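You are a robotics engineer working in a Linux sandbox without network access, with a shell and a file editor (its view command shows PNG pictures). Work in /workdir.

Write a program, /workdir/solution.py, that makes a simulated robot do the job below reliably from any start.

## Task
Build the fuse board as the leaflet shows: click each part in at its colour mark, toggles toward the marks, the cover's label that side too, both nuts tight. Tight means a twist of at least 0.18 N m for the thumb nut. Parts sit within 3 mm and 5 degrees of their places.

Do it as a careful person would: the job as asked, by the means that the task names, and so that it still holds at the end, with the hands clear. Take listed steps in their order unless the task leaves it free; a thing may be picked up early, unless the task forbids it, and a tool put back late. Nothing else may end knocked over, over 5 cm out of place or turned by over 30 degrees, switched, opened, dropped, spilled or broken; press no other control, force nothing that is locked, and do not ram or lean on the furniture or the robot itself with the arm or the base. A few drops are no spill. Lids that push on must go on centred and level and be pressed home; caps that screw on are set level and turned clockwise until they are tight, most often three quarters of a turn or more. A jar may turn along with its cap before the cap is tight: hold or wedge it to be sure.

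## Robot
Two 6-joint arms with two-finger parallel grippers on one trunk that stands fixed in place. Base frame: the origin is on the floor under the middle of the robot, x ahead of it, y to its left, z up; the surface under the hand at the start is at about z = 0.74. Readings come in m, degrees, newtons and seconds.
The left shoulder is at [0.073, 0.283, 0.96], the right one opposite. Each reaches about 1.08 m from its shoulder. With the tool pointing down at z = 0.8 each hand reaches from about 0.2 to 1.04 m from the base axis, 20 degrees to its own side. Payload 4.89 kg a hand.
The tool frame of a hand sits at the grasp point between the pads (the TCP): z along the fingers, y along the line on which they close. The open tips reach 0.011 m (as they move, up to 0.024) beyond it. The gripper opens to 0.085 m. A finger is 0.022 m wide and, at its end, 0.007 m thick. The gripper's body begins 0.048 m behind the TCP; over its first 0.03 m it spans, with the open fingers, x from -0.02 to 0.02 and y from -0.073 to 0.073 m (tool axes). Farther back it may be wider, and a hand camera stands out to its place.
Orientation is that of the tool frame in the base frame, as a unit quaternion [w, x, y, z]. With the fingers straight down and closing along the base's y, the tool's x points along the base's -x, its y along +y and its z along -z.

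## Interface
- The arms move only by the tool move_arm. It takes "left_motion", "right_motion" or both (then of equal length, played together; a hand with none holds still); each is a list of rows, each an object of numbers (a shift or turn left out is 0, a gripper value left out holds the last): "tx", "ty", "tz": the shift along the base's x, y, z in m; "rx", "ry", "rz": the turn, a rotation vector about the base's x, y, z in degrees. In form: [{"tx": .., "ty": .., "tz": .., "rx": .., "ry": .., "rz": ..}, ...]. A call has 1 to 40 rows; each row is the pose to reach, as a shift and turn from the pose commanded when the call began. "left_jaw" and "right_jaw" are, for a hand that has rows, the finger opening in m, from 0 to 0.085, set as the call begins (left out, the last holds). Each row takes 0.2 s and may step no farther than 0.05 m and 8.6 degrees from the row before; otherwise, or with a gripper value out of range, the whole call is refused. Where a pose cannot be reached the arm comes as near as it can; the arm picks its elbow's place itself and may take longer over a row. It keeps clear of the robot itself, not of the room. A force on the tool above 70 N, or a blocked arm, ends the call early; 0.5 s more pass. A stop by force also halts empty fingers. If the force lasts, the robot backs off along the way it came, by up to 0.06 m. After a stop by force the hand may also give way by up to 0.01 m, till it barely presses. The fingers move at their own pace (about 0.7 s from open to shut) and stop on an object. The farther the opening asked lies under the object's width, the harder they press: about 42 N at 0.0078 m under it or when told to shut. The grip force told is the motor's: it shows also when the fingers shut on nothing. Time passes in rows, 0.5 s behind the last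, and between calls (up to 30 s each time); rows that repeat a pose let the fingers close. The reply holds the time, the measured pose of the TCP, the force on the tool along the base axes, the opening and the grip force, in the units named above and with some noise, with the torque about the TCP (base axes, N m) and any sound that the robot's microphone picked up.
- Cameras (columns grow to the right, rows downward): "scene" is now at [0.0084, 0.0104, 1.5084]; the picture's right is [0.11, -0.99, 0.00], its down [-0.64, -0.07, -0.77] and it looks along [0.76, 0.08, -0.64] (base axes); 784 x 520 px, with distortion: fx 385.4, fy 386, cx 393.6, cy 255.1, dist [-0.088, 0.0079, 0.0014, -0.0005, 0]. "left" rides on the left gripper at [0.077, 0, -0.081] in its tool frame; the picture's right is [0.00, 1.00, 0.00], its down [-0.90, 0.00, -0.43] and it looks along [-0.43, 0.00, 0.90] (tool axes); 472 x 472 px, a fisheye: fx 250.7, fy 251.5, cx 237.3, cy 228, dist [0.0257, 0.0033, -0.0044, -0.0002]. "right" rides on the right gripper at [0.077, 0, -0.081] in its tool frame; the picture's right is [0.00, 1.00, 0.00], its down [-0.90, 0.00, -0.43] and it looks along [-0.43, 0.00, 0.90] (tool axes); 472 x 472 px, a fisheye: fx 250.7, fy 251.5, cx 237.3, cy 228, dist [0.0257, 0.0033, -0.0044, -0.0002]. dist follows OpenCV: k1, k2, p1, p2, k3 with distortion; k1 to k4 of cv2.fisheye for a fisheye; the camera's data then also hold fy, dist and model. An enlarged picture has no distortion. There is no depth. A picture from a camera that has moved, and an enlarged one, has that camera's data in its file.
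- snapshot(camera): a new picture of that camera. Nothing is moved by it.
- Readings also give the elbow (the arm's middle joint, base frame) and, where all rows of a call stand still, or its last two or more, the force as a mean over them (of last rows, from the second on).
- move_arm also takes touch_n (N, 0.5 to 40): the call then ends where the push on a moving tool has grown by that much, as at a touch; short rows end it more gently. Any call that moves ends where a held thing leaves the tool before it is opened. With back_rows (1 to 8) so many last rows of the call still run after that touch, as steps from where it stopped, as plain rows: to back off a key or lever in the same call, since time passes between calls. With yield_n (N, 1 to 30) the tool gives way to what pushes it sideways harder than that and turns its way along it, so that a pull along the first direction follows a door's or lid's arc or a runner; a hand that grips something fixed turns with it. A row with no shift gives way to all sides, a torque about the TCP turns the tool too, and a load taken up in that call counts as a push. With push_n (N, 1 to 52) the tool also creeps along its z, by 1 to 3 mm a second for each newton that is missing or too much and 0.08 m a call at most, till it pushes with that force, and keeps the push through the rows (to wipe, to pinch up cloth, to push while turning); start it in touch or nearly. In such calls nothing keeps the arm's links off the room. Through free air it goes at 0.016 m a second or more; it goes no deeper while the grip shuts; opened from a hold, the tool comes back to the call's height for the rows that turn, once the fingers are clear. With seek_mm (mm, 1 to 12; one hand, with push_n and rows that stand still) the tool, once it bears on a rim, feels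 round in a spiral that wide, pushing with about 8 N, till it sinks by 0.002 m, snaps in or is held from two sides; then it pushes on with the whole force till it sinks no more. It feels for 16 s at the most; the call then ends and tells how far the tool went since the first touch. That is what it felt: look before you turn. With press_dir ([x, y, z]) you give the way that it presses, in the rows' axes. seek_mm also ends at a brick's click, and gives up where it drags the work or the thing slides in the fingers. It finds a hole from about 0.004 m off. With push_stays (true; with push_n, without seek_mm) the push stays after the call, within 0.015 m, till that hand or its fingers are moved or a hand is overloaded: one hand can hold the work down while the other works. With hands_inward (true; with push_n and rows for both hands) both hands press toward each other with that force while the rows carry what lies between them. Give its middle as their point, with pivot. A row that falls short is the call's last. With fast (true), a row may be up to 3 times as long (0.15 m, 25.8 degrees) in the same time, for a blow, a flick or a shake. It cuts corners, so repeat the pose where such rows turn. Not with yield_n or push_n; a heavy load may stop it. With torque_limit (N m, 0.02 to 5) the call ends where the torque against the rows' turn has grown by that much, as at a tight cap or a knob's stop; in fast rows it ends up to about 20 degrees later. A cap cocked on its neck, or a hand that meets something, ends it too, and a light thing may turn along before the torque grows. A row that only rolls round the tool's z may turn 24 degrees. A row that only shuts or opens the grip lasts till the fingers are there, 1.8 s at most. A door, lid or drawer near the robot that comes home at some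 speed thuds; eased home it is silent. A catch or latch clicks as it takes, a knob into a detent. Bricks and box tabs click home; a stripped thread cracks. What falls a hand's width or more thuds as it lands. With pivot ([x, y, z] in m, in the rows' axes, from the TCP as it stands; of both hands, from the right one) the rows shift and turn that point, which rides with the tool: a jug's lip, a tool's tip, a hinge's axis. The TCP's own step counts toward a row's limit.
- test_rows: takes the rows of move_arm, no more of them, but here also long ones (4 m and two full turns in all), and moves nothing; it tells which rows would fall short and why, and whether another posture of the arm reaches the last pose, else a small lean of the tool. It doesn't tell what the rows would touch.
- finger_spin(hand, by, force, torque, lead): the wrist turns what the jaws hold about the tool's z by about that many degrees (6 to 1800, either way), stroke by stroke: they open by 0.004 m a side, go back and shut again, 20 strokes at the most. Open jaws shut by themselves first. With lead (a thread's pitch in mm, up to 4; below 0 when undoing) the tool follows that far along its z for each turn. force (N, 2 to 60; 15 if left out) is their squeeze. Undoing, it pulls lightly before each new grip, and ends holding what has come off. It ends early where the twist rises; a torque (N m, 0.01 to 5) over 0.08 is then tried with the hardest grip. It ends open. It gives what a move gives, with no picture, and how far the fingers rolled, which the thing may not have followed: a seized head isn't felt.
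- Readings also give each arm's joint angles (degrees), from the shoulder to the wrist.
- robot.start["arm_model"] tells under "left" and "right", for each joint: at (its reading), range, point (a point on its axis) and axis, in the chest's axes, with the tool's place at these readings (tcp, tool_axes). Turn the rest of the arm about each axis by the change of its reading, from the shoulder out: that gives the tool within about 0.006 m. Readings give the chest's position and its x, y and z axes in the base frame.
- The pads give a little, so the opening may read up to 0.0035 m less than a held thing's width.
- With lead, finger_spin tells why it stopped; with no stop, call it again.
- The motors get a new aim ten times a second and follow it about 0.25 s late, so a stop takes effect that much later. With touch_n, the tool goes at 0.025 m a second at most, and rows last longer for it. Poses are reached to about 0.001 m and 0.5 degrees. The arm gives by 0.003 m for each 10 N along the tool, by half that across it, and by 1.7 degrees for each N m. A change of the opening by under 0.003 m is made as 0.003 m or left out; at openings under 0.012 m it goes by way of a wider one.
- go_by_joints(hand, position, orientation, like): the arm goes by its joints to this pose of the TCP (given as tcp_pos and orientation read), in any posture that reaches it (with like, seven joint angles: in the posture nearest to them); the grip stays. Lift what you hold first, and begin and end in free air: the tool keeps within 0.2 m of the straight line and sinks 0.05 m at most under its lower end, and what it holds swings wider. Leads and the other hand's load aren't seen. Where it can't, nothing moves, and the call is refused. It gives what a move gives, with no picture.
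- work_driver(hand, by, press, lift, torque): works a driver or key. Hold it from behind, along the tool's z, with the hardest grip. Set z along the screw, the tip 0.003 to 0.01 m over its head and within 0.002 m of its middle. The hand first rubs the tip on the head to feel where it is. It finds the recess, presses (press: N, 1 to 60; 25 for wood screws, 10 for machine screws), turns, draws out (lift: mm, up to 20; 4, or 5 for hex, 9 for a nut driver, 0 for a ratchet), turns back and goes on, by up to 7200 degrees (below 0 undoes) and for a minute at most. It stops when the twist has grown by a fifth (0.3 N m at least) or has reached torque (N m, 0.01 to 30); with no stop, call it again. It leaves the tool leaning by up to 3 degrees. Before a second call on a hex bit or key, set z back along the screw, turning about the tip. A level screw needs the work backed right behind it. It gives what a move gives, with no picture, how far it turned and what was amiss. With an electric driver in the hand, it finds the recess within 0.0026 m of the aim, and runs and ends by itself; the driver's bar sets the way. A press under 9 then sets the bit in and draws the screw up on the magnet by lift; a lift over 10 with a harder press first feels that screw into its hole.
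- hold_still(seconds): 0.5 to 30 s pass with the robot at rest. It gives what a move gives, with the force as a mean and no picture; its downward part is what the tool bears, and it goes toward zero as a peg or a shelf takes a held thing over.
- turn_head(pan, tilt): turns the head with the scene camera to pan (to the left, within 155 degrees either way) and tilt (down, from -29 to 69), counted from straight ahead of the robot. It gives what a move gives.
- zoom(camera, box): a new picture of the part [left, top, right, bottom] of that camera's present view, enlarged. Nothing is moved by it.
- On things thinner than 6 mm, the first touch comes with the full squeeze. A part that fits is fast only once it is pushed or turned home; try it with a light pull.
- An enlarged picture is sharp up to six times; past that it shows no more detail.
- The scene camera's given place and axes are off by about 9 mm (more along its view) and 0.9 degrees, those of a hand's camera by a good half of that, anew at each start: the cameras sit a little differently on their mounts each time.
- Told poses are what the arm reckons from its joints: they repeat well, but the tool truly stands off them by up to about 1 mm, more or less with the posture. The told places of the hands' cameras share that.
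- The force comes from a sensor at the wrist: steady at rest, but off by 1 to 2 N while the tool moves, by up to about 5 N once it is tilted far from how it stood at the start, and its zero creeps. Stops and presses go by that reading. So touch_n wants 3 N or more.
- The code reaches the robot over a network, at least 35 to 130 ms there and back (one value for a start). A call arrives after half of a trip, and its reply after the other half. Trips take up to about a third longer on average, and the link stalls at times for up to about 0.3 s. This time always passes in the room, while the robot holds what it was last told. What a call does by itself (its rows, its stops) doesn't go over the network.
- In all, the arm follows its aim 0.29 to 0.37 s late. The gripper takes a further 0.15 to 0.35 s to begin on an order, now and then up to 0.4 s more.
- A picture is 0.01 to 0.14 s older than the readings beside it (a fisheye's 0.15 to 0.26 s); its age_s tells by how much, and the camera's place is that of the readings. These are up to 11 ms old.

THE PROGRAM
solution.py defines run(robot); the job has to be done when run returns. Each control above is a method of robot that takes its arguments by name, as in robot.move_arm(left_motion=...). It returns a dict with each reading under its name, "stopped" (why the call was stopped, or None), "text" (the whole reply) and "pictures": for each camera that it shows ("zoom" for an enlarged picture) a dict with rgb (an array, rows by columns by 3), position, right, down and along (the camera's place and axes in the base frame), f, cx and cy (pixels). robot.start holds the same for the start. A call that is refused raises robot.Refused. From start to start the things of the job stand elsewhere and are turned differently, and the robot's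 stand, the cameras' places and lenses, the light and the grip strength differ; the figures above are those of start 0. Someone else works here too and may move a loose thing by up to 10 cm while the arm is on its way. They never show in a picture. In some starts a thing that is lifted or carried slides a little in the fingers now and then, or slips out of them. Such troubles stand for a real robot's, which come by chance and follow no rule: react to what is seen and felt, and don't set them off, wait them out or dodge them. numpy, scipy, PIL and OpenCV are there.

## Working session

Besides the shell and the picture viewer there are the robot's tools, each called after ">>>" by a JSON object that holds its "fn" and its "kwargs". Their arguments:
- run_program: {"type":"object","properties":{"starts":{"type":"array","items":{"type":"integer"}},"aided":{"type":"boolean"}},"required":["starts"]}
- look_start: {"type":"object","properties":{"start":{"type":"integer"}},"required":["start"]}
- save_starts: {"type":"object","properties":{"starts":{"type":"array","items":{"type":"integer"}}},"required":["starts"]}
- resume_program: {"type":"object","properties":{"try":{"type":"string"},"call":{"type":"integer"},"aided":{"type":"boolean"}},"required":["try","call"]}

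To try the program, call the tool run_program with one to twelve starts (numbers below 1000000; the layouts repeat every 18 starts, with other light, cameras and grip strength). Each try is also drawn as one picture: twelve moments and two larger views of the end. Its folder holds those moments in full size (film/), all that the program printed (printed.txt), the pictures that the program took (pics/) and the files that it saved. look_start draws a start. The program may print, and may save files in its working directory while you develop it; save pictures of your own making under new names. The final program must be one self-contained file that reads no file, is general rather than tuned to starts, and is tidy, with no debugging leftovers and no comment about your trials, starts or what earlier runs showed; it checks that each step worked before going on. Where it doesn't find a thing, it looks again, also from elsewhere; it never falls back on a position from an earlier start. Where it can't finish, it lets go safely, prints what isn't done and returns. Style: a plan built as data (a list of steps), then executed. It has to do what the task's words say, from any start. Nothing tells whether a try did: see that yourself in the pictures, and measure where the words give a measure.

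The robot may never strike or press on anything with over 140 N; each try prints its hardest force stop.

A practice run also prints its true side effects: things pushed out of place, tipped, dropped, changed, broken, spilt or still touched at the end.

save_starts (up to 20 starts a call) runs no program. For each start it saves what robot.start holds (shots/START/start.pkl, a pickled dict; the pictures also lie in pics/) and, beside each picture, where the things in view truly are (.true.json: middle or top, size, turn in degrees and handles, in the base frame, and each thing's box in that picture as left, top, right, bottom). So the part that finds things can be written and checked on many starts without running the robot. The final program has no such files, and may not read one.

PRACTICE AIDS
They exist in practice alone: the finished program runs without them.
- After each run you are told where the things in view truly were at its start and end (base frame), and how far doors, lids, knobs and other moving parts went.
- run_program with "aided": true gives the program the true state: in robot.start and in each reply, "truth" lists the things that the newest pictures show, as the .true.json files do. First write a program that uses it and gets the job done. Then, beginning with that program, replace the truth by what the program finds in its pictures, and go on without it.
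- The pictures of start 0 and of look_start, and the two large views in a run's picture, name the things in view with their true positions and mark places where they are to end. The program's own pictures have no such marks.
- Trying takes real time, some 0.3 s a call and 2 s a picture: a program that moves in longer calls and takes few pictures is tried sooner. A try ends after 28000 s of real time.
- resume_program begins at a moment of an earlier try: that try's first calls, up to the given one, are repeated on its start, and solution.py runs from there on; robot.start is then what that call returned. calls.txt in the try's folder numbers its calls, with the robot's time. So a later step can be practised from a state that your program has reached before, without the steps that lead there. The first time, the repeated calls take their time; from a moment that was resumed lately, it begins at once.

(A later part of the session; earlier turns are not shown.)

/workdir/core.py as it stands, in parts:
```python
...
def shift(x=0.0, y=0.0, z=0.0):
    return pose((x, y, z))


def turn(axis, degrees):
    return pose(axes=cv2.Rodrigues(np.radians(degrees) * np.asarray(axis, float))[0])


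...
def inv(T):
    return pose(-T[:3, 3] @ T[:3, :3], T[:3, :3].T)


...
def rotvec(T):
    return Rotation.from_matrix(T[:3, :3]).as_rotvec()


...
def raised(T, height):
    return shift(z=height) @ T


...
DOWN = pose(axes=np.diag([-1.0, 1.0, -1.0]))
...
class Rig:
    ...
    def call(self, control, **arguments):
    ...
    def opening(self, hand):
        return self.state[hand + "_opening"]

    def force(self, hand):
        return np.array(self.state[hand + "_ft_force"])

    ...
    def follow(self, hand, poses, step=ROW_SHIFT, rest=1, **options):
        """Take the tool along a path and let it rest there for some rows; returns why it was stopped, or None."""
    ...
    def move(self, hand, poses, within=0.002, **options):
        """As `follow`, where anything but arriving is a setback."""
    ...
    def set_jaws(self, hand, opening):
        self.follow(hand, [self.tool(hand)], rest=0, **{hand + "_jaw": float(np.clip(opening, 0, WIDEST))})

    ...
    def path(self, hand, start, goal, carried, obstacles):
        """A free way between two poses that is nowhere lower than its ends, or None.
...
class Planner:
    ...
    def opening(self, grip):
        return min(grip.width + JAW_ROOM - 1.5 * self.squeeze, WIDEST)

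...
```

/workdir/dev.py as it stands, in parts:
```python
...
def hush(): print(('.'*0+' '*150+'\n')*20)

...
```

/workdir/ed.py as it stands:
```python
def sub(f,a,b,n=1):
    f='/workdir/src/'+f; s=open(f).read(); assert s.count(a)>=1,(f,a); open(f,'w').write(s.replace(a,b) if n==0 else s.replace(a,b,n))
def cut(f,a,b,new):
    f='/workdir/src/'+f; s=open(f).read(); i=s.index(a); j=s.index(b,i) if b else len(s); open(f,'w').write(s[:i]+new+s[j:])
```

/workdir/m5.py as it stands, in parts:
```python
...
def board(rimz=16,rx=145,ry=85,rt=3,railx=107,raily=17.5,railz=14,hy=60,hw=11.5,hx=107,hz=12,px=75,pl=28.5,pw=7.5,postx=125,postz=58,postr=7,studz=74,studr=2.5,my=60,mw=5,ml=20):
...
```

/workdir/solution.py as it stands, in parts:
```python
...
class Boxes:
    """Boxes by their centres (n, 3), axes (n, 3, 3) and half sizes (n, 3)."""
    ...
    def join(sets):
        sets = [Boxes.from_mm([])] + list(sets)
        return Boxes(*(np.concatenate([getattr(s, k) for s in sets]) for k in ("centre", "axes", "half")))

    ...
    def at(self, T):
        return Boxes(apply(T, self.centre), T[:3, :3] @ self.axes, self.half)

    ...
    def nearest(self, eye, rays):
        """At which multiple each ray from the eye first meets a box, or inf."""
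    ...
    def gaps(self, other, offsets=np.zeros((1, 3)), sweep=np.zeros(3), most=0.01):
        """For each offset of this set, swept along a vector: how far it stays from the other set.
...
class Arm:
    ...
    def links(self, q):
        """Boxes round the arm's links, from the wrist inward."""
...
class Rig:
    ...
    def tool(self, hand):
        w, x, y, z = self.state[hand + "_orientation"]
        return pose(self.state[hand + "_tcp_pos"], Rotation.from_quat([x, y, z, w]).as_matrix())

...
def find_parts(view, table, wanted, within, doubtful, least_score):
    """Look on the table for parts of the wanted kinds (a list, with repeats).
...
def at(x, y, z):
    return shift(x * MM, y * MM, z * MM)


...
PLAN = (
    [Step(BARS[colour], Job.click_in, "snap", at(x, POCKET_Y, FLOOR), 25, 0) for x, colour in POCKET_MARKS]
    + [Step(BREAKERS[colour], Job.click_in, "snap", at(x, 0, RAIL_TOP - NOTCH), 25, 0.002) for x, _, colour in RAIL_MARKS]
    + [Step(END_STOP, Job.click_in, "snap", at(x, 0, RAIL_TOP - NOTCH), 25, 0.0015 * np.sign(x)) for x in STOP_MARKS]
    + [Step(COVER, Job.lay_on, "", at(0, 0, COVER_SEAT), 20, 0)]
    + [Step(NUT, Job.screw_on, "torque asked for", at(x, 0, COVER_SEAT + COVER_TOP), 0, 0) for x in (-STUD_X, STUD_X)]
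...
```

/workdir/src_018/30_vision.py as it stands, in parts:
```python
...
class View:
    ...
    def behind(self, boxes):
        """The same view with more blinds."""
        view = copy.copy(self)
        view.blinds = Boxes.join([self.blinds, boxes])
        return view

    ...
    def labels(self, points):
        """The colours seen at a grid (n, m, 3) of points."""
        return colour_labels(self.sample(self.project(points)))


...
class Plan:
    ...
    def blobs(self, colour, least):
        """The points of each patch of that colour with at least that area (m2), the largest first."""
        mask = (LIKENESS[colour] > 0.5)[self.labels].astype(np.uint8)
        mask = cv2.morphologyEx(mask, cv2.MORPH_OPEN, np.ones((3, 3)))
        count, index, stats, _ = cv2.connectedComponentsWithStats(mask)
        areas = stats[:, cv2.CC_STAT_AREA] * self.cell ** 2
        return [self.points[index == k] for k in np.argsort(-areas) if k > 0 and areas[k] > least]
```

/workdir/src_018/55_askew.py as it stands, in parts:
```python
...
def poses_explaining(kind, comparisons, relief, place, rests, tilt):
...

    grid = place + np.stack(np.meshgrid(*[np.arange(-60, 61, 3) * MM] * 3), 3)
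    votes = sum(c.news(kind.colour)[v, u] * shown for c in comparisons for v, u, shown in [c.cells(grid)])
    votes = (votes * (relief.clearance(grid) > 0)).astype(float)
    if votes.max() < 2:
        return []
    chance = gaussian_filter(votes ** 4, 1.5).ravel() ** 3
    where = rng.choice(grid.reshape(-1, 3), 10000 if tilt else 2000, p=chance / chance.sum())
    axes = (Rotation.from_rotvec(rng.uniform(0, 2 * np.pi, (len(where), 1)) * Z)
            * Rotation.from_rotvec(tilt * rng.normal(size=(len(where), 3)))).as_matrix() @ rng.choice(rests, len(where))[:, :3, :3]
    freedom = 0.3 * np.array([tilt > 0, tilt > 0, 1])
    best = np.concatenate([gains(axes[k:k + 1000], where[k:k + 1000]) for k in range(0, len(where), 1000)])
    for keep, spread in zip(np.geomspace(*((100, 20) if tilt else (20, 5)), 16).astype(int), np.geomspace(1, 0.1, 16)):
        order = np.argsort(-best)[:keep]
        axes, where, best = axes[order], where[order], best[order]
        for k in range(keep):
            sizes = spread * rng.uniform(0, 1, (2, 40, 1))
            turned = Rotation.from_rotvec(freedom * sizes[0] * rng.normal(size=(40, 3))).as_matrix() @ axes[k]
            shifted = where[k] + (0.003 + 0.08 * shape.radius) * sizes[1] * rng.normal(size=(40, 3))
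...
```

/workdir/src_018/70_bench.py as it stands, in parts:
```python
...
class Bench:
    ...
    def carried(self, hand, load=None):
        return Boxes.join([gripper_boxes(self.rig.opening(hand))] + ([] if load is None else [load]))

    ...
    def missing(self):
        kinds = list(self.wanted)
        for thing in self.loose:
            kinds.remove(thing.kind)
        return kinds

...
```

```bash
cd /workdir && python3 - <<'E'
from ed import *
s=open('src/10_geom.py').read()
if not s.startswith('"""'):
    open('src/10_geom.py','w').write('''"""Builds the fuse board.

The three cameras are calibrated on the board, and the parts are found by fitting their shapes to the
pictures. Then the steps of PLAN are carried out: a part is picked up, stood upright on the table and
gripped anew if need be, measured in the fingers, fastened at its seat and inspected there.
"""
'''+s)
E
python3 build.py - && python3 - <<'E'
import ast,re,collections
src=open('/workdir/solution.py').read(); t=ast.parse(src)
words=collections.Counter(re.findall(r'[A-Za-z_][A-Za-z_0-9]*',src))
defs=set()
for n in ast.walk(t):
    if isinstance(n,(ast.FunctionDef,ast.ClassDef)): defs.add(n.name)
    elif isinstance(n,ast.Name) and isinstance(n.ctx,ast.Store): defs.add(n.id)
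    elif isinstance(n,ast.Attribute) and isinstance(n.ctx,ast.Store): defs.add(n.attr)
    elif isinstance(n,ast.arg): defs.add(n.arg)
    elif isinstance(n,ast.alias): defs.add(n.asname or n.name)
print('used once:',[d for d in defs if words[d]<2])
for f in ast.walk(t):
    if isinstance(f,ast.FunctionDef):
        st={n.id for n in ast.walk(f) if isinstance(n,ast.Name) and isinstance(n.ctx,ast.Store)}|{a.arg for a in f.args.args}
        ld={n.id for n in ast.walk(f) if isinstance(n,ast.Name) and isinstance(n.ctx,ast.Load)}
        if st-ld-{'_','self'}: print(f.name,st-ld-{'_','self'})
import builtins
top=set(dir(builtins))|defs
print('undefined',{n.id for n in ast.walk(t) if isinstance(n,ast.Name) and n.id not in top}-{'refusal','setback','trouble'})
print(len(src.splitlines()),[i+1 for i,l in enumerate(src.splitlines()) if len(l)>130])
E
awk 'length>130' solution.py; cp -r src src_018
```

```text
used once: ['run', '__len__', '__getitem__']
blobs {'count'}
undefined set()
2116 [659, 1279, 1432, 1678, 1757]
        pairs.append((expected[body], np.where(depth[body] < view.blinds.nearest(view.eye, rays[body]), labels.ravel()[body], HIDDEN)))
            * Rotation.from_rotvec(tilt * rng.normal(size=(len(where), 3)))).as_matrix() @ rng.choice(rests, len(where))[:, :3, :3]
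        good &= Boxes.join([arm.links(low[n]), arm.links(high[n])]).gaps(self.surroundings, offsets - offsets[n], most=0.005) > 0.004
                    self.loose += find_parts(view.behind(self.blinds()), self.table, self.missing(), within, doubtful, least_score)
        T, blinds = self.board[hand], Boxes.join([t.boxes for t in self.loose] + [self.carried(hand, load).at(self.rig.tool(hand))])
```

```bash
cd /workdir && python3 - <<'E'
from ed import *
sub('30_vision.py','''        pairs.append((expected[body], np.where(depth[body] < view.blinds.nearest(view.eye, rays[body]), labels.ravel()[body], HIDDEN)))
''','''        in_sight = depth[body] < view.blinds.nearest(view.eye, rays[body])
        pairs.append((expected[body], np.where(in_sight, labels.ravel()[body], HIDDEN)))
''')
sub('30_vision.py','count, index, stats, _ = cv2.connectedComponentsWithStats','_, index, stats, _ = cv2.connectedComponentsWithStats')
sub('55_askew.py','''    axes = (Rotation.from_rotvec(rng.uniform(0, 2 * np.pi, (len(where), 1)) * Z)
            * Rotation.from_rotvec(tilt * rng.normal(size=(len(where), 3)))).as_matrix() @ rng.choice(rests, len(where))[:, :3, :3]
''','''    spins = Rotation.from_rotvec(rng.uniform(0, 2 * np.pi, (len(where), 1)) * Z)
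    tilts = Rotation.from_rotvec(tilt * rng.normal(size=(len(where), 3)))
    axes = (spins * tilts).as_matrix() @ rng.choice(rests, len(where))[:, :3, :3]
''')
sub('60_grips.py','''        good &= Boxes.join([arm.links(low[n]), arm.links(high[n])]).gaps(self.surroundings, offsets - offsets[n], most=0.005) > 0.004
''','''        links = Boxes.join([arm.links(low[n]), arm.links(high[n])])
        good &= links.gaps(self.surroundings, offsets - offsets[n], most=0.005) > 0.004
''')
sub('70_bench.py','''                    self.loose += find_parts(view.behind(self.blinds()), self.table, self.missing(), within, doubtful, least_score)
''','''                    view = view.behind(self.blinds())
                    self.loose += find_parts(view, self.table, self.missing(), within, doubtful, least_score)
''')
sub('70_bench.py','''        T, blinds = self.board[hand], Boxes.join([t.boxes for t in self.loose] + [self.carried(hand, load).at(self.rig.tool(hand))])
''','''        T = self.board[hand]
        blinds = Boxes.join([t.boxes for t in self.loose] + [self.carried(hand, load).at(self.rig.tool(hand))])
''')
E
python3 build.py - && python3 -c "import solution; print(len(solution.PLAN))" && rm -rf src_018 && cp -r src src_018 && cp solution.py sol_018.py && df -h . | tail -1
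```

```text
16
/dev/vda        252G  8.6G   73G  11% /
```

>>> {"fn": "run_program", "kwargs": {"starts": [101,102,104,106,116,122]}}

```text
start 101: the program ran to its end; ended at 1634 s after 920 calls; force stops 0; side effects: none; picture: runs/018_start101/film.png
truly, at the start (base frame, m): fuse board cover middle [0.69, 0.219, 0.769], turned -92.0 degrees; main switch middle [0.784, -0.118, 0.758], turned -71.0 degrees; trip switch middle [0.474, -0.444, 0.758], turned 152.0 degrees; yellow breaker middle [0.788, -0.385, 0.749], turned 174.0 degrees; black breaker middle [0.785, -0.514, 0.749], turned -131.0 degrees; black breaker middle [0.781, -0.244, 0.749], turned 125.0 degrees; yellow breaker middle [0.664, -0.328, 0.749], turned 89.0 degrees; green breaker middle [0.449, -0.566, 0.749], turned -8.0 degrees; green breaker middle [0.599, -0.592, 0.749], turned 157.0 degrees; end stop middle [0.488, -0.297, 0.745], turned -39.0 degrees; thumb nut middle [0.521, 0.167, 0.748], turned -168.0 degrees; end stop middle [0.585, -0.447, 0.745], turned 162.0 degrees; thumb nut middle [0.449, 0.171, 0.748], turned -24.0 degrees; neutral bar middle [0.473, -0.19, 0.747], turned 132.0 degrees; neutral bar middle [0.451, -0.075, 0.747], turned 159.0 degrees; earth bar middle [0.473, 0.007, 0.747], turned -110.0 degrees
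truly, at the end (base frame, m): fuse board cover middle [0.62, -0.1, 0.784], turned -89.0 degrees; main switch middle [0.62, -0.027, 0.784], turned -90.0 degrees; trip switch middle [0.62, -0.063, 0.784], turned -89.0 degrees; yellow breaker middle [0.621, -0.144, 0.784], turned -90.0 degrees; black breaker middle [0.621, -0.108, 0.784], turned -90.0 degrees; black breaker middle [0.62, -0.126, 0.784], turned -90.0 degrees; yellow breaker middle [0.621, -0.09, 0.784], turned -90.0 degrees; green breaker middle [0.621, -0.18, 0.784], turned -90.0 degrees; green breaker middle [0.621, -0.162, 0.784], turned -90.0 degrees; end stop middle [0.621, -0.195, 0.765], turned -90.0 degrees; thumb nut middle [0.62, 0.028, 0.806], turned -40.0 degrees; end stop middle [0.62, -0.004, 0.765], turned -89.0 degrees; thumb nut middle [0.621, -0.226, 0.806], turned 176.0 degrees; neutral bar middle [0.684, -0.099, 0.758], turned 90.0 degrees; neutral bar middle [0.683, -0.023, 0.758], turned 90.0 degrees; earth bar middle [0.684, -0.175, 0.758], turned 90.0 degrees
fitted: neutral bar
fitted: neutral bar
earth bar: the right hand did not arrive (stopped in row 9 (right hand): the held thing left the tool; the commanded pose is now the measured one)
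earth bar: the left hand did not arrive (stopped in row 6 (left hand): the held thing left the tool; the commanded pose is now the measured one)
fitted: earth bar
fitted: main switch
fitted: trip switch
fitted: yellow breaker
fitted: black breaker
black breaker: the right hand did not arrive (stopped in row 4 (right hand): the held thing left the tool; the commanded pose is now the measured one)
fitted: black breaker
fitted: yellow breaker
fitted: green breaker
fitted: green breaker
fitted: end stop
fitted: end stop
cover: the left hand did not arrive (stopped in row 4 (left hand): the held thing left the tool; the commanded pose is now the measured one)
fitted: cover
fitted: thumb nut
fitted: thumb nut

start 102: the program ran to its end; ended at 1529 s after 743 calls; force stops 0; side effects: none; picture: runs/018_start102/film.png
truly, at the start (base frame, m): fuse board cover middle [0.777, 0.282, 0.769], turned -93.0 degrees; main switch middle [0.922, -0.406, 0.758], turned 100.0 degrees; trip switch middle [0.839, -0.475, 0.758], turned 28.0 degrees; yellow breaker middle [0.796, -0.336, 0.749], turned -51.0 degrees; black breaker middle [0.698, -0.379, 0.749], turned 177.0 degrees; black breaker middle [0.656, -0.017, 0.749], turned 118.0 degrees; yellow breaker middle [0.729, -0.556, 0.749], turned -89.0 degrees; green breaker middle [1.006, -0.498, 0.749], turned -106.0 degrees; green breaker middle [0.637, -0.423, 0.749], turned -134.0 degrees; end stop middle [0.918, -0.267, 0.745], turned -162.0 degrees; thumb nut middle [0.655, 0.07, 0.748], turned -149.0 degrees; end stop middle [0.686, -0.21, 0.745], turned -26.0 degrees; thumb nut middle [0.627, 0.132, 0.748], turned 146.0 degrees; neutral bar middle [0.632, 0.295, 0.747], turned -31.0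 degrees; neutral bar middle [0.994, -0.328, 0.747], turned 16.0 degrees; earth bar middle [0.949, 0.059, 0.747], turned -75.0 degrees
truly, at the end (base frame, m): fuse board cover middle [0.82, -0.049, 0.784], turned -90.0 degrees; main switch middle [0.82, 0.023, 0.784], turned -90.0 degrees; trip switch middle [0.82, -0.013, 0.784], turned -90.0 degrees; yellow breaker middle [0.82, -0.095, 0.784], turned -90.0 degrees; black breaker middle [0.82, -0.059, 0.784], turned -90.0 degrees; black breaker middle [0.82, -0.077, 0.784], turned -90.0 degrees; yellow breaker middle [0.82, -0.041, 0.784], turned -90.0 degrees; green breaker middle [0.82, -0.113, 0.784], turned -90.0 degrees; green breaker middle [0.82, -0.131, 0.784], turned -90.0 degrees; end stop middle [0.82, -0.145, 0.765], turned 91.0 degrees; thumb nut middle [0.82, -0.177, 0.806], turned 106.0 degrees; end stop middle [0.82, 0.046, 0.765], turned 90.0 degrees; thumb nut middle [0.819, 0.077, 0.806], turned 21.0 degrees; neutral bar middle [0.883, 0.027, 0.758], turned 90.0 degrees; neutral bar middle [0.883, -0.049, 0.758], turned 90.0 degrees; earth bar middle [0.883, -0.125, 0.758], turned -90.0 degrees
fitted: neutral bar
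fitted: neutral bar
fitted: earth bar
fitted: main switch
fitted: trip switch
fitted: yellow breaker
fitted: black breaker
fitted: black breaker
fitted: yellow breaker
green breaker: the fingers did not close on it
fitted: green breaker
fitted: green breaker
fitted: end stop
fitted: end stop
fitted: cover
fitted: thumb nut
fitted: thumb nut

start 104: the program ran to its end; ended at 1461 s after 753 calls; force stops 1, the hardest at 70 N; side effects: none; picture: runs/018_start104/film.png
truly, at the start (base frame, m): fuse board cover middle [0.745, 0.466, 0.769], turned 25.0 degrees; main switch middle [0.738, -0.186, 0.758], turned 2.0 degrees; trip switch middle [0.732, -0.422, 0.758], turned 92.0 degrees; yellow breaker middle [0.852, -0.068, 0.749], turned -14.0 degrees; black breaker middle [0.625, -0.173, 0.749], turned 111.0 degrees; black breaker middle [0.845, -0.284, 0.749], turned 38.0 degrees; yellow breaker middle [0.682, -0.328, 0.749], turned -88.0 degrees; green breaker middle [0.939, -0.389, 0.749], turned 96.0 degrees; green breaker middle [0.563, -0.361, 0.749], turned 103.0 degrees; end stop middle [0.828, -0.173, 0.745], turned 173.0 degrees; thumb nut middle [0.653, 0.277, 0.748], turned -178.0 degrees; end stop middle [0.62, -0.254, 0.745], turned 94.0 degrees; thumb nut middle [0.524, 0.156, 0.748], turned 16.0 degrees; neutral bar middle [0.529, -0.041, 0.747], turned -64.0 degrees; neutral bar middle [0.589, -0.052, 0.747], turned 93.0 degrees; earth bar middle [0.526, 0.335, 0.747], turned 87.0 degrees
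truly, at the end (base frame, m): fuse board cover middle [0.72, 0.05, 0.784], turned -89.0 degrees; main switch middle [0.719, 0.123, 0.784], turned -89.0 degrees; trip switch middle [0.72, 0.087, 0.784], turned -89.0 degrees; yellow breaker middle [0.721, 0.005, 0.784], turned -90.0 degrees; black breaker middle [0.72, 0.041, 0.784], turned -90.0 degrees; black breaker middle [0.72, 0.023, 0.784], turned -90.0 degrees; yellow breaker middle [0.72, 0.059, 0.784], turned -90.0 degrees; green breaker middle [0.721, -0.013, 0.784], turned -90.0 degrees; green breaker middle [0.721, -0.031, 0.784], turned -90.0 degrees; end stop middle [0.719, 0.146, 0.765], turned -90.0 degrees; thumb nut middle [0.719, 0.177, 0.806], turned -47.0 degrees; end stop middle [0.72, -0.045, 0.765], turned 91.0 degrees; thumb nut middle [0.721, -0.077, 0.806], turned -97.0 degrees; neutral bar middle [0.783, 0.051, 0.758], turned -90.0 degrees; neutral bar middle [0.782, 0.127, 0.758], turned 91.0 degrees; earth bar middle [0.783, -0.025, 0.758], turned -90.0 degrees
neutral bar: the fingers did not close on it
fitted: neutral bar
fitted: neutral bar
fitted: earth bar
fitted: main switch
fitted: trip switch
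fitted: yellow breaker
fitted: black breaker
fitted: black breaker
fitted: yellow breaker
fitted: green breaker
fitted: green breaker
fitted: end stop
fitted: end stop
fitted: cover
fitted: thumb nut
fitted: thumb nut

start 106: the program ran to its end; ended at 1918 s after 1071 calls; force stops 1, the hardest at 75 N; side effects: none; picture: runs/018_start106/film.png
truly, at the start (base frame, m): fuse board cover middle [0.728, 0.457, 0.769], turned -82.0 degrees; main switch middle [0.745, -0.117, 0.758], turned -148.0 degrees; trip switch middle [0.537, -0.301, 0.758], turned 82.0 degrees; yellow breaker middle [0.832, -0.255, 0.749], turned -168.0 degrees; black breaker middle [0.532, -0.406, 0.749], turned 128.0 degrees; black breaker middle [0.615, -0.217, 0.749], turned 147.0 degrees; yellow breaker middle [0.639, -0.368, 0.749], turned -10.0 degrees; green breaker middle [0.822, -0.065, 0.749], turned -174.0 degrees; green breaker middle [0.717, -0.233, 0.749], turned -46.0 degrees; end stop middle [0.691, -0.334, 0.745], turned -126.0 degrees; thumb nut middle [0.581, 0.413, 0.748], turned 38.0 degrees; end stop middle [0.791, -0.418, 0.745], turned 76.0 degrees; thumb nut middle [0.543, 0.33, 0.748], turned -168.0 degrees; neutral bar middle [0.496, 0.02, 0.747], turned -102.0 degrees; neutral bar middle [0.616, -0.128, 0.747], turned -180.0 degrees; earth bar middle [0.528, -0.117, 0.747], turned -164.0 degrees
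truly, at the end (base frame, m): fuse board cover middle [0.667, 0.102, 0.784], turned -91.0 degrees; main switch middle [0.669, 0.174, 0.784], turned -91.0 degrees; trip switch middle [0.668, 0.138, 0.784], turned -91.0 degrees; yellow breaker middle [0.666, 0.057, 0.784], turned -91.0 degrees; black breaker middle [0.667, 0.075, 0.784], turned -91.0 degrees; black breaker middle [0.667, 0.093, 0.784], turned -91.0 degrees; yellow breaker middle [0.668, 0.111, 0.784], turned -91.0 degrees; green breaker middle [0.665, 0.021, 0.784], turned -91.0 degrees; green breaker middle [0.666, 0.039, 0.784], turned -91.0 degrees; end stop middle [0.665, 0.007, 0.765], turned -91.0 degrees; thumb nut middle [0.665, -0.025, 0.806], turned -108.0 degrees; end stop middle [0.67, 0.197, 0.765], turned 89.0 degrees; thumb nut middle [0.67, 0.229, 0.806], turned 2.0 degrees; neutral bar middle [0.73, 0.1, 0.758], turned 89.0 degrees; neutral bar middle [0.732, 0.176, 0.758], turned -91.0 degrees; earth bar middle [0.729, 0.024, 0.758], turned 89.0 degrees
neutral bar: the fingers did not close on it
neutral bar: it has slid too far in the fingers
fitted: neutral bar
neutral bar: it has slid too far in the fingers
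fitted: neutral bar
fitted: earth bar
fitted: main switch
fitted: trip switch
fitted: yellow breaker
fitted: black breaker
fitted: black breaker
fitted: yellow breaker
fitted: green breaker
fitted: green breaker
end stop: the end stop is not where it was
fitted: end stop
end stop: the end stop is not where it was
fitted: end stop
fitted: cover
fitted: thumb nut
fitted: thumb nut

start 116: the program ran to its end; ended at 1510 s after 760 calls; force stops 0; side effects: none; picture: runs/018_start116/film.png
truly, at the start (base frame, m): fuse board cover middle [0.792, 0.369, 0.769], turned -82.0 degrees; main switch middle [0.908, -0.027, 0.758], turned -22.0 degrees; trip switch middle [0.933, -0.342, 0.758], turned -167.0 degrees; yellow breaker middle [0.855, -0.304, 0.749], turned 1.0 degrees; black breaker middle [0.777, -0.36, 0.749], turned -155.0 degrees; black breaker middle [0.767, -0.224, 0.749], turned -4.0 degrees; yellow breaker middle [0.595, -0.255, 0.749], turned -94.0 degrees; green breaker middle [0.912, -0.205, 0.749], turned -49.0 degrees; green breaker middle [0.769, -0.478, 0.749], turned 99.0 degrees; end stop middle [0.65, -0.462, 0.745], turned -164.0 degrees; thumb nut middle [0.623, 0.302, 0.748], turned -115.0 degrees; end stop middle [0.578, -0.159, 0.745], turned -77.0 degrees; thumb nut middle [0.651, 0.175, 0.748], turned 152.0 degrees; neutral bar middle [0.585, 0.151, 0.747], turned 137.0 degrees; neutral bar middle [0.579, 0.007, 0.747], turned -9.0 degrees; earth bar middle [0.629, -0.095, 0.747], turned -81.0 degrees
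truly, at the end (base frame, m): fuse board cover middle [0.769, 0.001, 0.784], turned -90.0 degrees; main switch middle [0.768, 0.073, 0.784], turned -90.0 degrees; trip switch middle [0.769, 0.037, 0.784], turned -90.0 degrees; yellow breaker middle [0.769, -0.045, 0.784], turned -90.0 degrees; black breaker middle [0.769, -0.009, 0.784], turned -90.0 degrees; black breaker middle [0.769, -0.027, 0.784], turned -90.0 degrees; yellow breaker middle [0.769, 0.009, 0.784], turned -90.0 degrees; green breaker middle [0.769, -0.081, 0.784], turned -90.0 degrees; green breaker middle [0.769, -0.063, 0.784], turned -90.0 degrees; end stop middle [0.768, 0.096, 0.765], turned -90.0 degrees; thumb nut middle [0.769, -0.127, 0.806], turned -164.0 degrees; end stop middle [0.769, -0.095, 0.765], turned -90.0 degrees; thumb nut middle [0.768, 0.127, 0.806], turned -45.0 degrees; neutral bar middle [0.831, 0.077, 0.758], turned 91.0 degrees; neutral bar middle [0.832, 0.001, 0.758], turned 90.0 degrees; earth bar middle [0.832, -0.075, 0.758], turned 90.0 degrees
fitted: neutral bar
fitted: neutral bar
fitted: earth bar
fitted: main switch
fitted: trip switch
fitted: yellow breaker
fitted: black breaker
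fitted: black breaker
fitted: yellow breaker
fitted: green breaker
fitted: green breaker
fitted: end stop
end stop: the end stop is not where it was
fitted: end stop
fitted: cover
fitted: thumb nut
fitted: thumb nut

start 122: the program ran to its end; ended at 1909 s after 1067 calls; force stops 0; side effects: none; picture: runs/018_start122/film.png
truly, at the start (base frame, m): fuse board cover middle [0.745, 0.466, 0.769], turned 25.0 degrees; main switch middle [0.738, -0.186, 0.758], turned 2.0 degrees; trip switch middle [0.732, -0.422, 0.758], turned 92.0 degrees; yellow breaker middle [0.852, -0.068, 0.749], turned -14.0 degrees; black breaker middle [0.625, -0.173, 0.749], turned 111.0 degrees; black breaker middle [0.845, -0.284, 0.749], turned 38.0 degrees; yellow breaker middle [0.682, -0.328, 0.749], turned -88.0 degrees; green breaker middle [0.939, -0.389, 0.749], turned 96.0 degrees; green breaker middle [0.563, -0.361, 0.749], turned 103.0 degrees; end stop middle [0.828, -0.173, 0.745], turned 173.0 degrees; thumb nut middle [0.653, 0.277, 0.748], turned -178.0 degrees; end stop middle [0.62, -0.254, 0.745], turned 94.0 degrees; thumb nut middle [0.524, 0.156, 0.748], turned 16.0 degrees; neutral bar middle [0.529, -0.041, 0.747], turned -64.0 degrees; neutral bar middle [0.589, -0.052, 0.747], turned 93.0 degrees; earth bar middle [0.526, 0.335, 0.747], turned 87.0 degrees
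truly, at the end (base frame, m): fuse board cover middle [0.72, 0.051, 0.784], turned -90.0 degrees; main switch middle [0.72, 0.123, 0.784], turned -90.0 degrees; trip switch middle [0.72, 0.086, 0.784], turned -90.0 degrees; yellow breaker middle [0.72, 0.005, 0.784], turned -90.0 degrees; black breaker middle [0.72, 0.023, 0.785], turned -90.0 degrees; black breaker middle [0.72, 0.041, 0.784], turned -90.0 degrees; yellow breaker middle [0.72, 0.059, 0.784], turned -90.0 degrees; green breaker middle [0.72, -0.013, 0.784], turned -90.0 degrees; green breaker middle [0.72, -0.031, 0.784], turned -90.0 degrees; end stop middle [0.72, -0.045, 0.765], turned 90.0 degrees; thumb nut middle [0.72, 0.177, 0.806], turned 16.0 degrees; end stop middle [0.72, 0.145, 0.765], turned -90.0 degrees; thumb nut middle [0.72, -0.077, 0.806], turned -96.0 degrees; neutral bar middle [0.783, 0.05, 0.758], turned -90.0 degrees; neutral bar middle [0.783, 0.126, 0.758], turned 90.0 degrees; earth bar middle [0.783, -0.026, 0.758], turned -90.0 degrees
fitted: neutral bar
neutral bar: the right hand did not arrive (stopped in row 4 (right hand): the held thing left the tool; the commanded pose is now the measured one)
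fitted: neutral bar
fitted: earth bar
main switch: the right hand did not arrive (stopped in row 4 (right hand): the held thing left the tool; the commanded pose is now the measured one)
fitted: main switch
fitted: trip switch
fitted: yellow breaker
fitted: black breaker
fitted: black breaker
fitted: yellow breaker
fitted: green breaker
green breaker: the right hand did not arrive (stopped in row 4 (right hand): the held thing left the tool; the commanded pose is now the measured one)
fitted: green breaker
fitted: end stop
fitted: end stop
fitted: cover
fitted: thumb nut
fitted: thumb nut
```

View /workdir/runs/018_start106/film.png

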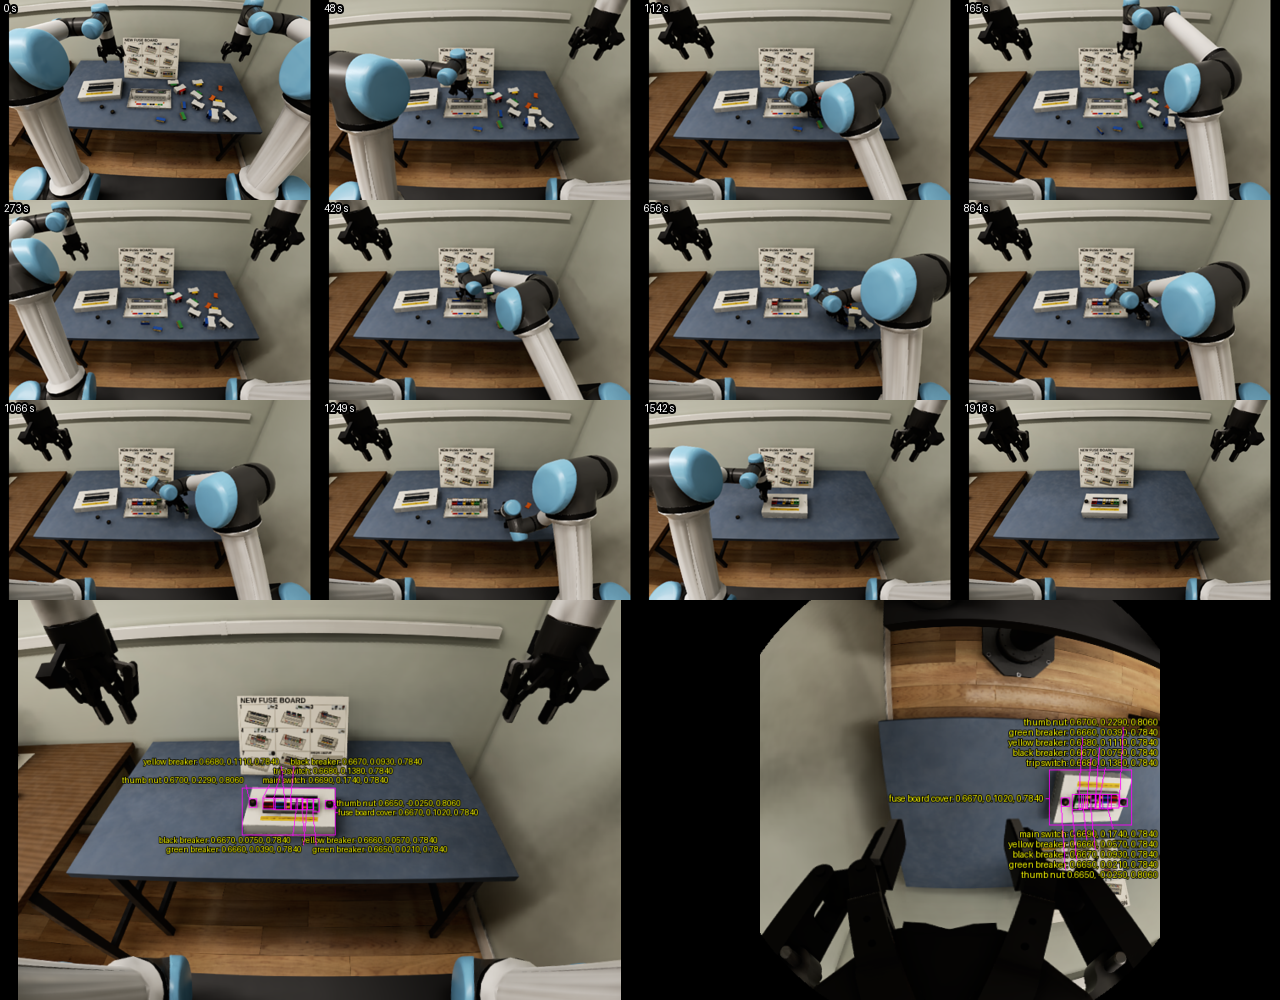

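```bash
cd /workdir; ls runs/018_start106 runs/018_start106/film; ls runs/018_start106/pics | wc -l; tail -5 runs/018_start116/calls.txt; grep -n finger_spin runs/018_start116/calls.txt; grep -h finger_spin runs/016_start4*/printed.txt | sed -E 's/ +/ /g' | cut -c1-420 | head -8
```

```text
runs/018_start106:
calls.txt
film
film.png
pics
printed.txt
solution.py

runs/018_start106/film:
00_0s.png
01_48s.png
02_112s.png
03_165s.png
04_273s.png
05_429s.png
06_656s.png
07_864s.png
08_1066s.png
09_1249s.png
10_1542s.png
11_1918s.png
1002
756 1469.7 s finger_spin
757 1504.9 s finger_spin
758 1506.0 s move_arm
759 1506.1 s zoom
760 1510.0 s move_arm
735:735 1207.6 s finger_spin
736:736 1272.9 s finger_spin
737:737 1310.3 s finger_spin
755:755 1405.1 s finger_spin
756:756 1469.7 s finger_spin
757:757 1504.9 s finger_spin
 #696 t1235.1 r1130 finger_spin left n0 {'hand': 'left', 'by': 1800, 'torque': 0.28, 'lead': 1.0} p[0.8182 0.1767 0.8287] F[0.3 0.4 0.2] M[-0.09 0.04 -0.01] o0.038 {'fingers rolled': 970.0, 'strokes': 6}
 #697 t1299.8 r1224 finger_spin left n0 {'hand': 'left', 'by': 1800, 'torque': 0.28, 'lead': 1.0} p[0.8186 0.1766 0.8263] F[0.8 0.5 0.1] M[-0.1 0.11 -0.02] o0.038 {'fingers rolled': 900.0, 'strokes': 6}
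 #698 t1337.3 r1286 finger_spin left n0 {'hand': 'left', 'by': 1800, 'torque': 0.28, 'lead': 1.0} p[0.8182 0.1766 0.8259] F[ 0.4 0.7 -0.5] M[-0.12 0.06 -0.02] o0.038 the twist at the wrist rose to the torque asked for {'fingers rolled': 303.0, 'strokes': 4}
 #719 t1438.0 r1416 finger_spin right n0 {'hand': 'right', 'by': 1800, 'torque': 0.28, 'lead': 1.0} p[ 0.8198 -0.0777 0.8293] F[-0.2 0. -0.3] M[ 0. -0.03 0.02] o0.0385 {'fingers rolled': 950.0, 'strokes': 6}
 #720 t1504.6 r1544 finger_spin right n0 {'hand': 'right', 'by': 1800, 'torque': 0.28, 'lead': 1.0} p[ 0.8205 -0.0775 0.8277] F[ 0. -0.3 -0.6] M[0.05 0. 0.01] o0.038 {'fingers rolled': 900.0, 'strokes': 6}
 #721 t1542.2 r1617 finger_spin right n0 {'hand': 'right', 'by': 1800, 'torque': 0.28, 'lead': 1.0} p[ 0.8208 -0.0777 0.8267] F[ 0. -0.3 -0.1] M[0.08 0. 0. ] o0.038 the twist at the wrist rose to the torque asked for {'fingers rolled': 303.0, 'strokes': 4}
 #779 t1226.3 r1216 finger_spin right n0 {'hand': 'right', 'by': 1800, 'torque': 0.28, 'lead': 1.0} p[0.6135 0.0269 0.8291] F[-0.5 -0.2 0.7] M[ 0.02 -0.07 -0.02] o0.0382 {'fingers rolled': 930.0, 'strokes': 6}
 #780 t1292.9 r1315 finger_spin right n0 {'hand': 'right', 'by': 1800, 'torque': 0.28, 'lead': 1.0} p[0.6139 0.0274 0.8277] F[-0.2 -0.3 0. ] M[ 0.03 -0.05 -0.02] o0.0382 {'fingers rolled': 900.0, 'strokes': 6}
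```

```bash
cd /workdir && cat > solution.py <<'E'
import sys; sys.path.insert(0,'/workdir')
import dev, pickle
from core import *
def run(robot):
    first=pickle.load(open('/workdir/shots/0/start.pkl','rb'))
    class R:
        Refused=robot.Refused
        start=dict(first,**{k:v for k,v in robot.start.items() if k!='pictures'})
        def __getattr__(s,n): return getattr(robot,n)
    rig=Rig(R())
    def nuts(cam='scene'):
        tr=robot.snapshot(camera=cam)['truth']
        return sorted([t for t in tr if 'nut' in t['name']],key=lambda t:t['centre'][1]),[t for t in tr if 'cover' in t['name']]
    N,C=nuts(); print(N,C)
    for hand,nut,sign in (('right',N[0],-1),('left',N[1],1)):
        home=rig.tool(hand); T=shift(*nut['centre'][:2],0.8262)@DOWN
        rig.move(hand,[raised(T,.2),raised(T,.03)],rest=3,**{hand+'_jaw':.04}); rig.move(hand,[T],touch_n=5,rest=2)
        rig.set_jaws(hand,.012); rig.follow(hand,[rig.tool(hand)],rest=4); T=rig.tool(hand); m0=rig.state[hand+'_moment'][2]
        print(hand,'clockwise' if sign<0 else 'anticlockwise','opening',rig.opening(hand),'F',rig.force(hand))
        for k in range(1,15):
            rig.follow(hand,[rig.tool(hand)@turn(Z,-sign*.7)],rest=4)
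            m=rig.state[hand+'_moment'][2]-m0
            print(f'  tool {np.degrees(rotvec(rig.tool(hand)@inv(T)))[2]:.2f} Mz {m:.3f}')
            if abs(m)>.45: break
        rig.set_jaws(hand,.04); rig.move(hand,[raised(T,.2),home],within=.01)
        N2,C=nuts(); print([{k:v for k,v in t.items() if 'turn' in k or 'yaw' in k} for t in N2+C])
    dev.hush()
E
```

```text
(no output)
```

>>> {"fn": "resume_program", "kwargs": {"try": "018_start116", "call": 760, "aided": true}}

```text
start 116: the program ran to its end; ended at 1588 s after 43 calls; force stops 0; side effects: none; picture: runs/019_start116/film.png
truly, at the start (base frame, m): fuse board cover middle [0.792, 0.369, 0.769], turned -82.0 degrees; main switch middle [0.908, -0.027, 0.758], turned -22.0 degrees; trip switch middle [0.933, -0.342, 0.758], turned -167.0 degrees; yellow breaker middle [0.855, -0.304, 0.749], turned 1.0 degrees; black breaker middle [0.777, -0.36, 0.749], turned -155.0 degrees; black breaker middle [0.767, -0.224, 0.749], turned -4.0 degrees; yellow breaker middle [0.595, -0.255, 0.749], turned -94.0 degrees; green breaker middle [0.912, -0.205, 0.749], turned -49.0 degrees; green breaker middle [0.769, -0.478, 0.749], turned 99.0 degrees; end stop middle [0.65, -0.462, 0.745], turned -164.0 degrees; thumb nut middle [0.623, 0.302, 0.748], turned -115.0 degrees; end stop middle [0.578, -0.159, 0.745], turned -77.0 degrees; thumb nut middle [0.651, 0.175, 0.748], turned 152.0 degrees; neutral bar middle [0.585, 0.151, 0.747], turned 137.0 degrees; neutral bar middle [0.579, 0.007, 0.747], turned -9.0 degrees; earth bar middle [0.629, -0.095, 0.747], turned -81.0 degrees
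truly, at the end (base frame, m): fuse board cover middle [0.769, 0.001, 0.784], turned -90.0 degrees; main switch middle [0.769, 0.073, 0.784], turned -90.0 degrees; trip switch middle [0.769, 0.037, 0.784], turned -90.0 degrees; yellow breaker middle [0.769, -0.045, 0.784], turned -90.0 degrees; black breaker middle [0.769, -0.009, 0.784], turned -90.0 degrees; black breaker middle [0.769, -0.027, 0.784], turned -90.0 degrees; yellow breaker middle [0.769, 0.009, 0.784], turned -90.0 degrees; green breaker middle [0.769, -0.081, 0.784], turned -90.0 degrees; green breaker middle [0.769, -0.063, 0.784], turned -90.0 degrees; end stop middle [0.768, 0.096, 0.765], turned -90.0 degrees; thumb nut middle [0.769, -0.127, 0.806], turned -170.0 degrees; end stop middle [0.769, -0.095, 0.765], turned -90.0 degrees; thumb nut middle [0.768, 0.127, 0.806], turned -37.0 degrees; neutral bar middle [0.832, 0.077, 0.758], turned 91.0 degrees; neutral bar middle [0.832, 0.001, 0.758], turned 90.0 degrees; earth bar middle [0.832, -0.075, 0.758], turned 90.0 degrees
```

```bash
cd /workdir && cp sol_018.py solution.py && grep -v '^ *$' runs/019_start116/printed.txt | cut -c1-400
```

```text
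[{'name': 'thumb nut', 'centre': [0.769, -0.127, 0.806], 'size': [0.026, 0.026, 0.016], 'yaw': -164.0, 'tilt': 0, 'foot_top_z': [0.798, 0.814]}, {'name': 'thumb nut', 'centre': [0.768, 0.127, 0.806], 'size': [0.026, 0.026, 0.016], 'yaw': -45.0, 'tilt': 0, 'foot_top_z': [0.798, 0.814]}] [{'name': 'fuse board cover', 'centre': [0.769, 0.001, 0.784], 'size': [0.29, 0.17, 0.059], 'yaw': -90.0, 'tilt':
right clockwise opening 0.0253 F [1.2 1.5 0.4]
  tool -0.34 Mz 0.100
  tool -1.03 Mz 0.090
  tool -1.72 Mz 0.040
  tool -2.52 Mz 0.170
  tool -3.21 Mz 0.220
  tool -3.78 Mz 0.290
  tool -4.47 Mz 0.290
  tool -5.16 Mz 0.140
  tool -5.85 Mz 0.180
  tool -6.42 Mz 0.200
  tool -7.22 Mz 0.320
  tool -7.91 Mz 0.310
  tool -8.49 Mz 0.180
  tool -9.29 Mz 0.180
[{'yaw': -170.0}, {'yaw': -45.0}, {'yaw': -90.0}]
left anticlockwise opening 0.0253 F [ 0.4 -1.1 -0.4]
  tool 0.34 Mz 0.040
  tool 1.26 Mz -0.010
  tool 2.06 Mz -0.160
  tool 2.41 Mz 0.020
  tool 3.21 Mz 0.070
  tool 4.01 Mz -0.160
  tool 4.59 Mz -0.130
  tool 5.39 Mz 0.020
  tool 6.31 Mz -0.040
  tool 6.77 Mz -0.070
  tool 7.57 Mz -0.050
  tool 8.03 Mz -0.010
  tool 8.83 Mz 0.070
  tool 9.75 Mz 0.100
[{'yaw': -170.0}, {'yaw': -37.0}, {'yaw': -90.0}]
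```

```bash
cd /workdir && cat > solution.py <<'E'
import sys; sys.path.insert(0,'/workdir')
import dev, pickle
from core import *
def run(robot):
    first=pickle.load(open('/workdir/shots/0/start.pkl','rb'))
    class R:
        Refused=robot.Refused
        start=dict(first,**{k:v for k,v in robot.start.items() if k!='pictures'})
        def __getattr__(s,n): return getattr(robot,n)
    rig=Rig(R())
    def nuts(cam='scene'):
        tr=robot.snapshot(camera=cam)['truth']
        return sorted([t for t in tr if 'nut' in t['name']],key=lambda t:t['centre'][1]),[t for t in tr if 'cover' in t['name']]
    def M(hand,n=6):
        m=[rig.call('hold_still',seconds=.5)[hand+'_moment'][2] for _ in range(n)]; return np.mean(m),np.std(m)
    N,C=nuts()
    for hand,nut,steps in (('right',N[0],[1]*4+[2]*3+[6]*4+[15]*10),('left',N[1],[1]*4+[2]*3+[-1]*6+[-4]*4+[-15]*4)):
        home=rig.tool(hand); T=shift(*nut['centre'][:2],0.8262)@DOWN
        rig.move(hand,[raised(T,.2),raised(T,.03)],rest=3,**{hand+'_jaw':.04}); rig.move(hand,[T],touch_n=5,rest=2)
        m0,s0=M(hand); print(hand,'open',round(m0,3),round(s0,3))
        rig.set_jaws(hand,.012); rig.follow(hand,[rig.tool(hand)],rest=4); T=rig.tool(hand); print(' shut',np.round(M(hand),3))
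        for d in steps:
            rig.signs=''
            rig.follow(hand,[rig.tool(hand)@turn(Z,d)],rest=2); m,s=M(hand)
            print(f'  tool {np.degrees(rotvec(rig.tool(hand)@inv(T)))[2]:.1f} Mz {m-m0:.3f} sd {s:.3f}',rig.force(hand),[t['yaw'] for t in sum(nuts(hand),[])] if abs(d)>1 else '',rig.signs)
        rig.set_jaws(hand,.04); rig.move(hand,[raised(rig.tool(hand),.2),home],within=.01)
        N2,C=nuts(); print([t['yaw'] for t in N2+C])
    dev.hush()
E
```

```text
(no output)
```

>>> {"fn": "resume_program", "kwargs": {"try": "018_start116", "call": 760, "aided": true}}

```text
start 116: the program ran to its end; ended at 1899 s after 361 calls; force stops 0; side effects: none; picture: runs/020_start116/film.png
truly, at the start (base frame, m): fuse board cover middle [0.792, 0.369, 0.769], turned -82.0 degrees; main switch middle [0.908, -0.027, 0.758], turned -22.0 degrees; trip switch middle [0.933, -0.342, 0.758], turned -167.0 degrees; yellow breaker middle [0.855, -0.304, 0.749], turned 1.0 degrees; black breaker middle [0.777, -0.36, 0.749], turned -155.0 degrees; black breaker middle [0.767, -0.224, 0.749], turned -4.0 degrees; yellow breaker middle [0.595, -0.255, 0.749], turned -94.0 degrees; green breaker middle [0.912, -0.205, 0.749], turned -49.0 degrees; green breaker middle [0.769, -0.478, 0.749], turned 99.0 degrees; end stop middle [0.65, -0.462, 0.745], turned -164.0 degrees; thumb nut middle [0.623, 0.302, 0.748], turned -115.0 degrees; end stop middle [0.578, -0.159, 0.745], turned -77.0 degrees; thumb nut middle [0.651, 0.175, 0.748], turned 152.0 degrees; neutral bar middle [0.585, 0.151, 0.747], turned 137.0 degrees; neutral bar middle [0.579, 0.007, 0.747], turned -9.0 degrees; earth bar middle [0.629, -0.095, 0.747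], turned -81.0 degrees
truly, at the end (base frame, m): fuse board cover middle [0.769, 0.001, 0.784], turned -90.0 degrees; main switch middle [0.769, 0.073, 0.784], turned -90.0 degrees; trip switch middle [0.769, 0.038, 0.784], turned -90.0 degrees; yellow breaker middle [0.769, -0.044, 0.784], turned -90.0 degrees; black breaker middle [0.769, -0.008, 0.784], turned -90.0 degrees; black breaker middle [0.769, -0.026, 0.784], turned -90.0 degrees; yellow breaker middle [0.769, 0.01, 0.784], turned -90.0 degrees; green breaker middle [0.769, -0.08, 0.784], turned -90.0 degrees; green breaker middle [0.769, -0.062, 0.784], turned -90.0 degrees; thumb nut middle [0.769, -0.126, 0.806], turned 176.0 degrees; thumb nut middle [0.769, 0.128, 0.806], turned 26.0 degrees
```

```bash
cd /workdir && cp sol_018.py solution.py && grep -v '^ *$' runs/020_start116/printed.txt | cut -c1-200
```

```text
right open 0.015 0.008
 shut [0.043 0.099]
  tool -0.8 Mz 0.093 sd 0.098 [ 0.6 -0.4  0.7]  
  tool -1.9 Mz 0.115 sd 0.061 [0.5 0.3 0.8]  
  tool -2.9 Mz 0.138 sd 0.075 [ 0.3 -0.2  0.9]  
  tool -4.1 Mz 0.050 sd 0.090 [ 0.5 -1.   1.1]  
  tool -6.0 Mz 0.145 sd 0.076 [ 0.  -0.6  1.5] [-168.0, -45.0, -90.0] 
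  tool -7.9 Mz 0.083 sd 0.064 [-0.9 -0.9  1. ] [-170.0, -45.0, -90.0] 
  tool -10.0 Mz 0.172 sd 0.082 [-1.1 -2.1  0.8] [-172.0, -45.0, -90.0] 
  tool -15.9 Mz 0.135 sd 0.067 [-0.4 -1.8  1.2] [-177.0, -45.0, -90.0] 
  tool -21.9 Mz 0.242 sd 0.053 [ 1.2 -0.4  0.5] [178.0, -45.0, -90.0] 
  tool -28.0 Mz 0.113 sd 0.071 [-0.9 -1.5  0.5] [178.0, -45.0, -90.0] 
  tool -34.2 Mz 0.015 sd 0.048 [ 0.7 -0.2  0.7] [177.0, -45.0, -90.0] 
  tool -49.1 Mz 0.062 sd 0.034 [ 0.7 -0.7  4.1] [177.0, -45.0, -90.0] 
  tool -64.4 Mz 0.017 sd 0.052 [ 0.5 -0.3  0.4] [177.0, -45.0, -90.0] 
  tool -78.9 Mz 0.077 sd 0.037 [ 1.  -0.9  0.4] [177.0, -45.0, -90.0] 
  tool -94.2 Mz 0.068 sd 0.048 [ 1.2 -0.7  0.4] [176.0, -45.0, -90.0] 
  tool -109.1 Mz 0.022 sd 0.062 [ 0.6 -0.7  0.6] [176.0, -45.0, -90.0] 
  tool -123.9 Mz 0.072 sd 0.045 [-0.8  0.2  1.5] [176.0, -45.0, -90.0] 
  tool -139.1 Mz 0.053 sd 0.036 [-0.1 -0.4  0.6] [176.0, -45.0, -90.0] 
  tool -154.0 Mz 0.040 sd 0.084 [ 1.4 -0.6  0.8] [175.0, -45.0, -90.0] 
  tool -163.7 Mz -0.107 sd 0.062 [-1.   2.1  0.5] [176.0, -45.0, -90.0] 
  tool -163.7 Mz -0.138 sd 0.054 [-0.2  4.7  0.4] [176.0, -45.0, -90.0] 
[176.0, -45.0, -90.0]
left open 0.008 0.004
 shut [-0.01   0.082]
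  tool -0.8 Mz 0.047 sd 0.083 [ 0.  -0.1 -0.1]  
  tool -1.7 Mz 0.083 sd 0.104 [ 0.3  0.5 -0.1]  
  tool -2.7 Mz 0.068 sd 0.024 [-0.2 -0.6 -0.3]  
  tool -3.8 Mz 0.070 sd 0.099 [ 0.1 -1.2 -0.2]  
  tool -5.7 Mz 0.145 sd 0.102 [-0.2 -0.6 -0.3] [176.0, -49.0, -90.0] 
  tool -7.6 Mz 0.175 sd 0.106 [-0.3 -1.1 -0.5] [176.0, -50.0, -90.0] 
  tool -9.9 Mz 0.158 sd 0.085 [ 0.6  0.6 -0.3] [176.0, -52.0, -90.0] 
  tool -8.9 Mz 0.062 sd 0.101 [ 0.   0.6 -0.3]  
  tool -7.9 Mz 0.043 sd 0.102 [-0.2 -0.3 -0.1]  
  tool -7.0 Mz 0.028 sd 0.060 [-0.8 -0.2 -0.2]  
  tool -6.0 Mz 0.003 sd 0.110 [-0.1 -0.5 -0.1]  
  tool -5.0 Mz -0.082 sd 0.082 [ 0.1 -1.2 -0.1]  
  tool -4.1 Mz -0.102 sd 0.081 [-0.5  0.   0.3]  
  tool -0.0 Mz -0.053 sd 0.089 [ 0.5 -1.9 -0.7] [176.0, -46.0, -90.0] 
  tool 3.9 Mz -0.060 sd 0.078 [-1.1 -0.5  0.4] [176.0, -43.0, -90.0] 
  tool 7.8 Mz -0.053 sd 0.045 [ 0.4 -0.6 -0.1] [176.0, -39.0, -90.0] 
  tool 12.0 Mz -0.042 sd 0.080 [-0.2 -0.6  0.1] [176.0, -34.0, -90.0] 
  tool 27.2 Mz -0.032 sd 0.025 [ 1.4 -3.9 -0.4] [176.0, -19.0, -90.0] 
  tool 42.2 Mz -0.022 sd 0.005 [ 0.9 -3.5 -0.8] [176.0, -4.0, -90.0] 
  tool 57.1 Mz -0.033 sd 0.005 [ 1.  -3.5 -0.8] [176.0, 11.0, -90.0] 
  tool 72.2 Mz -0.013 sd 0.005 [ 3.5 -4.  -0.6] [176.0, 26.0, -90.0] 
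[176.0, 26.0, -90.0]
```

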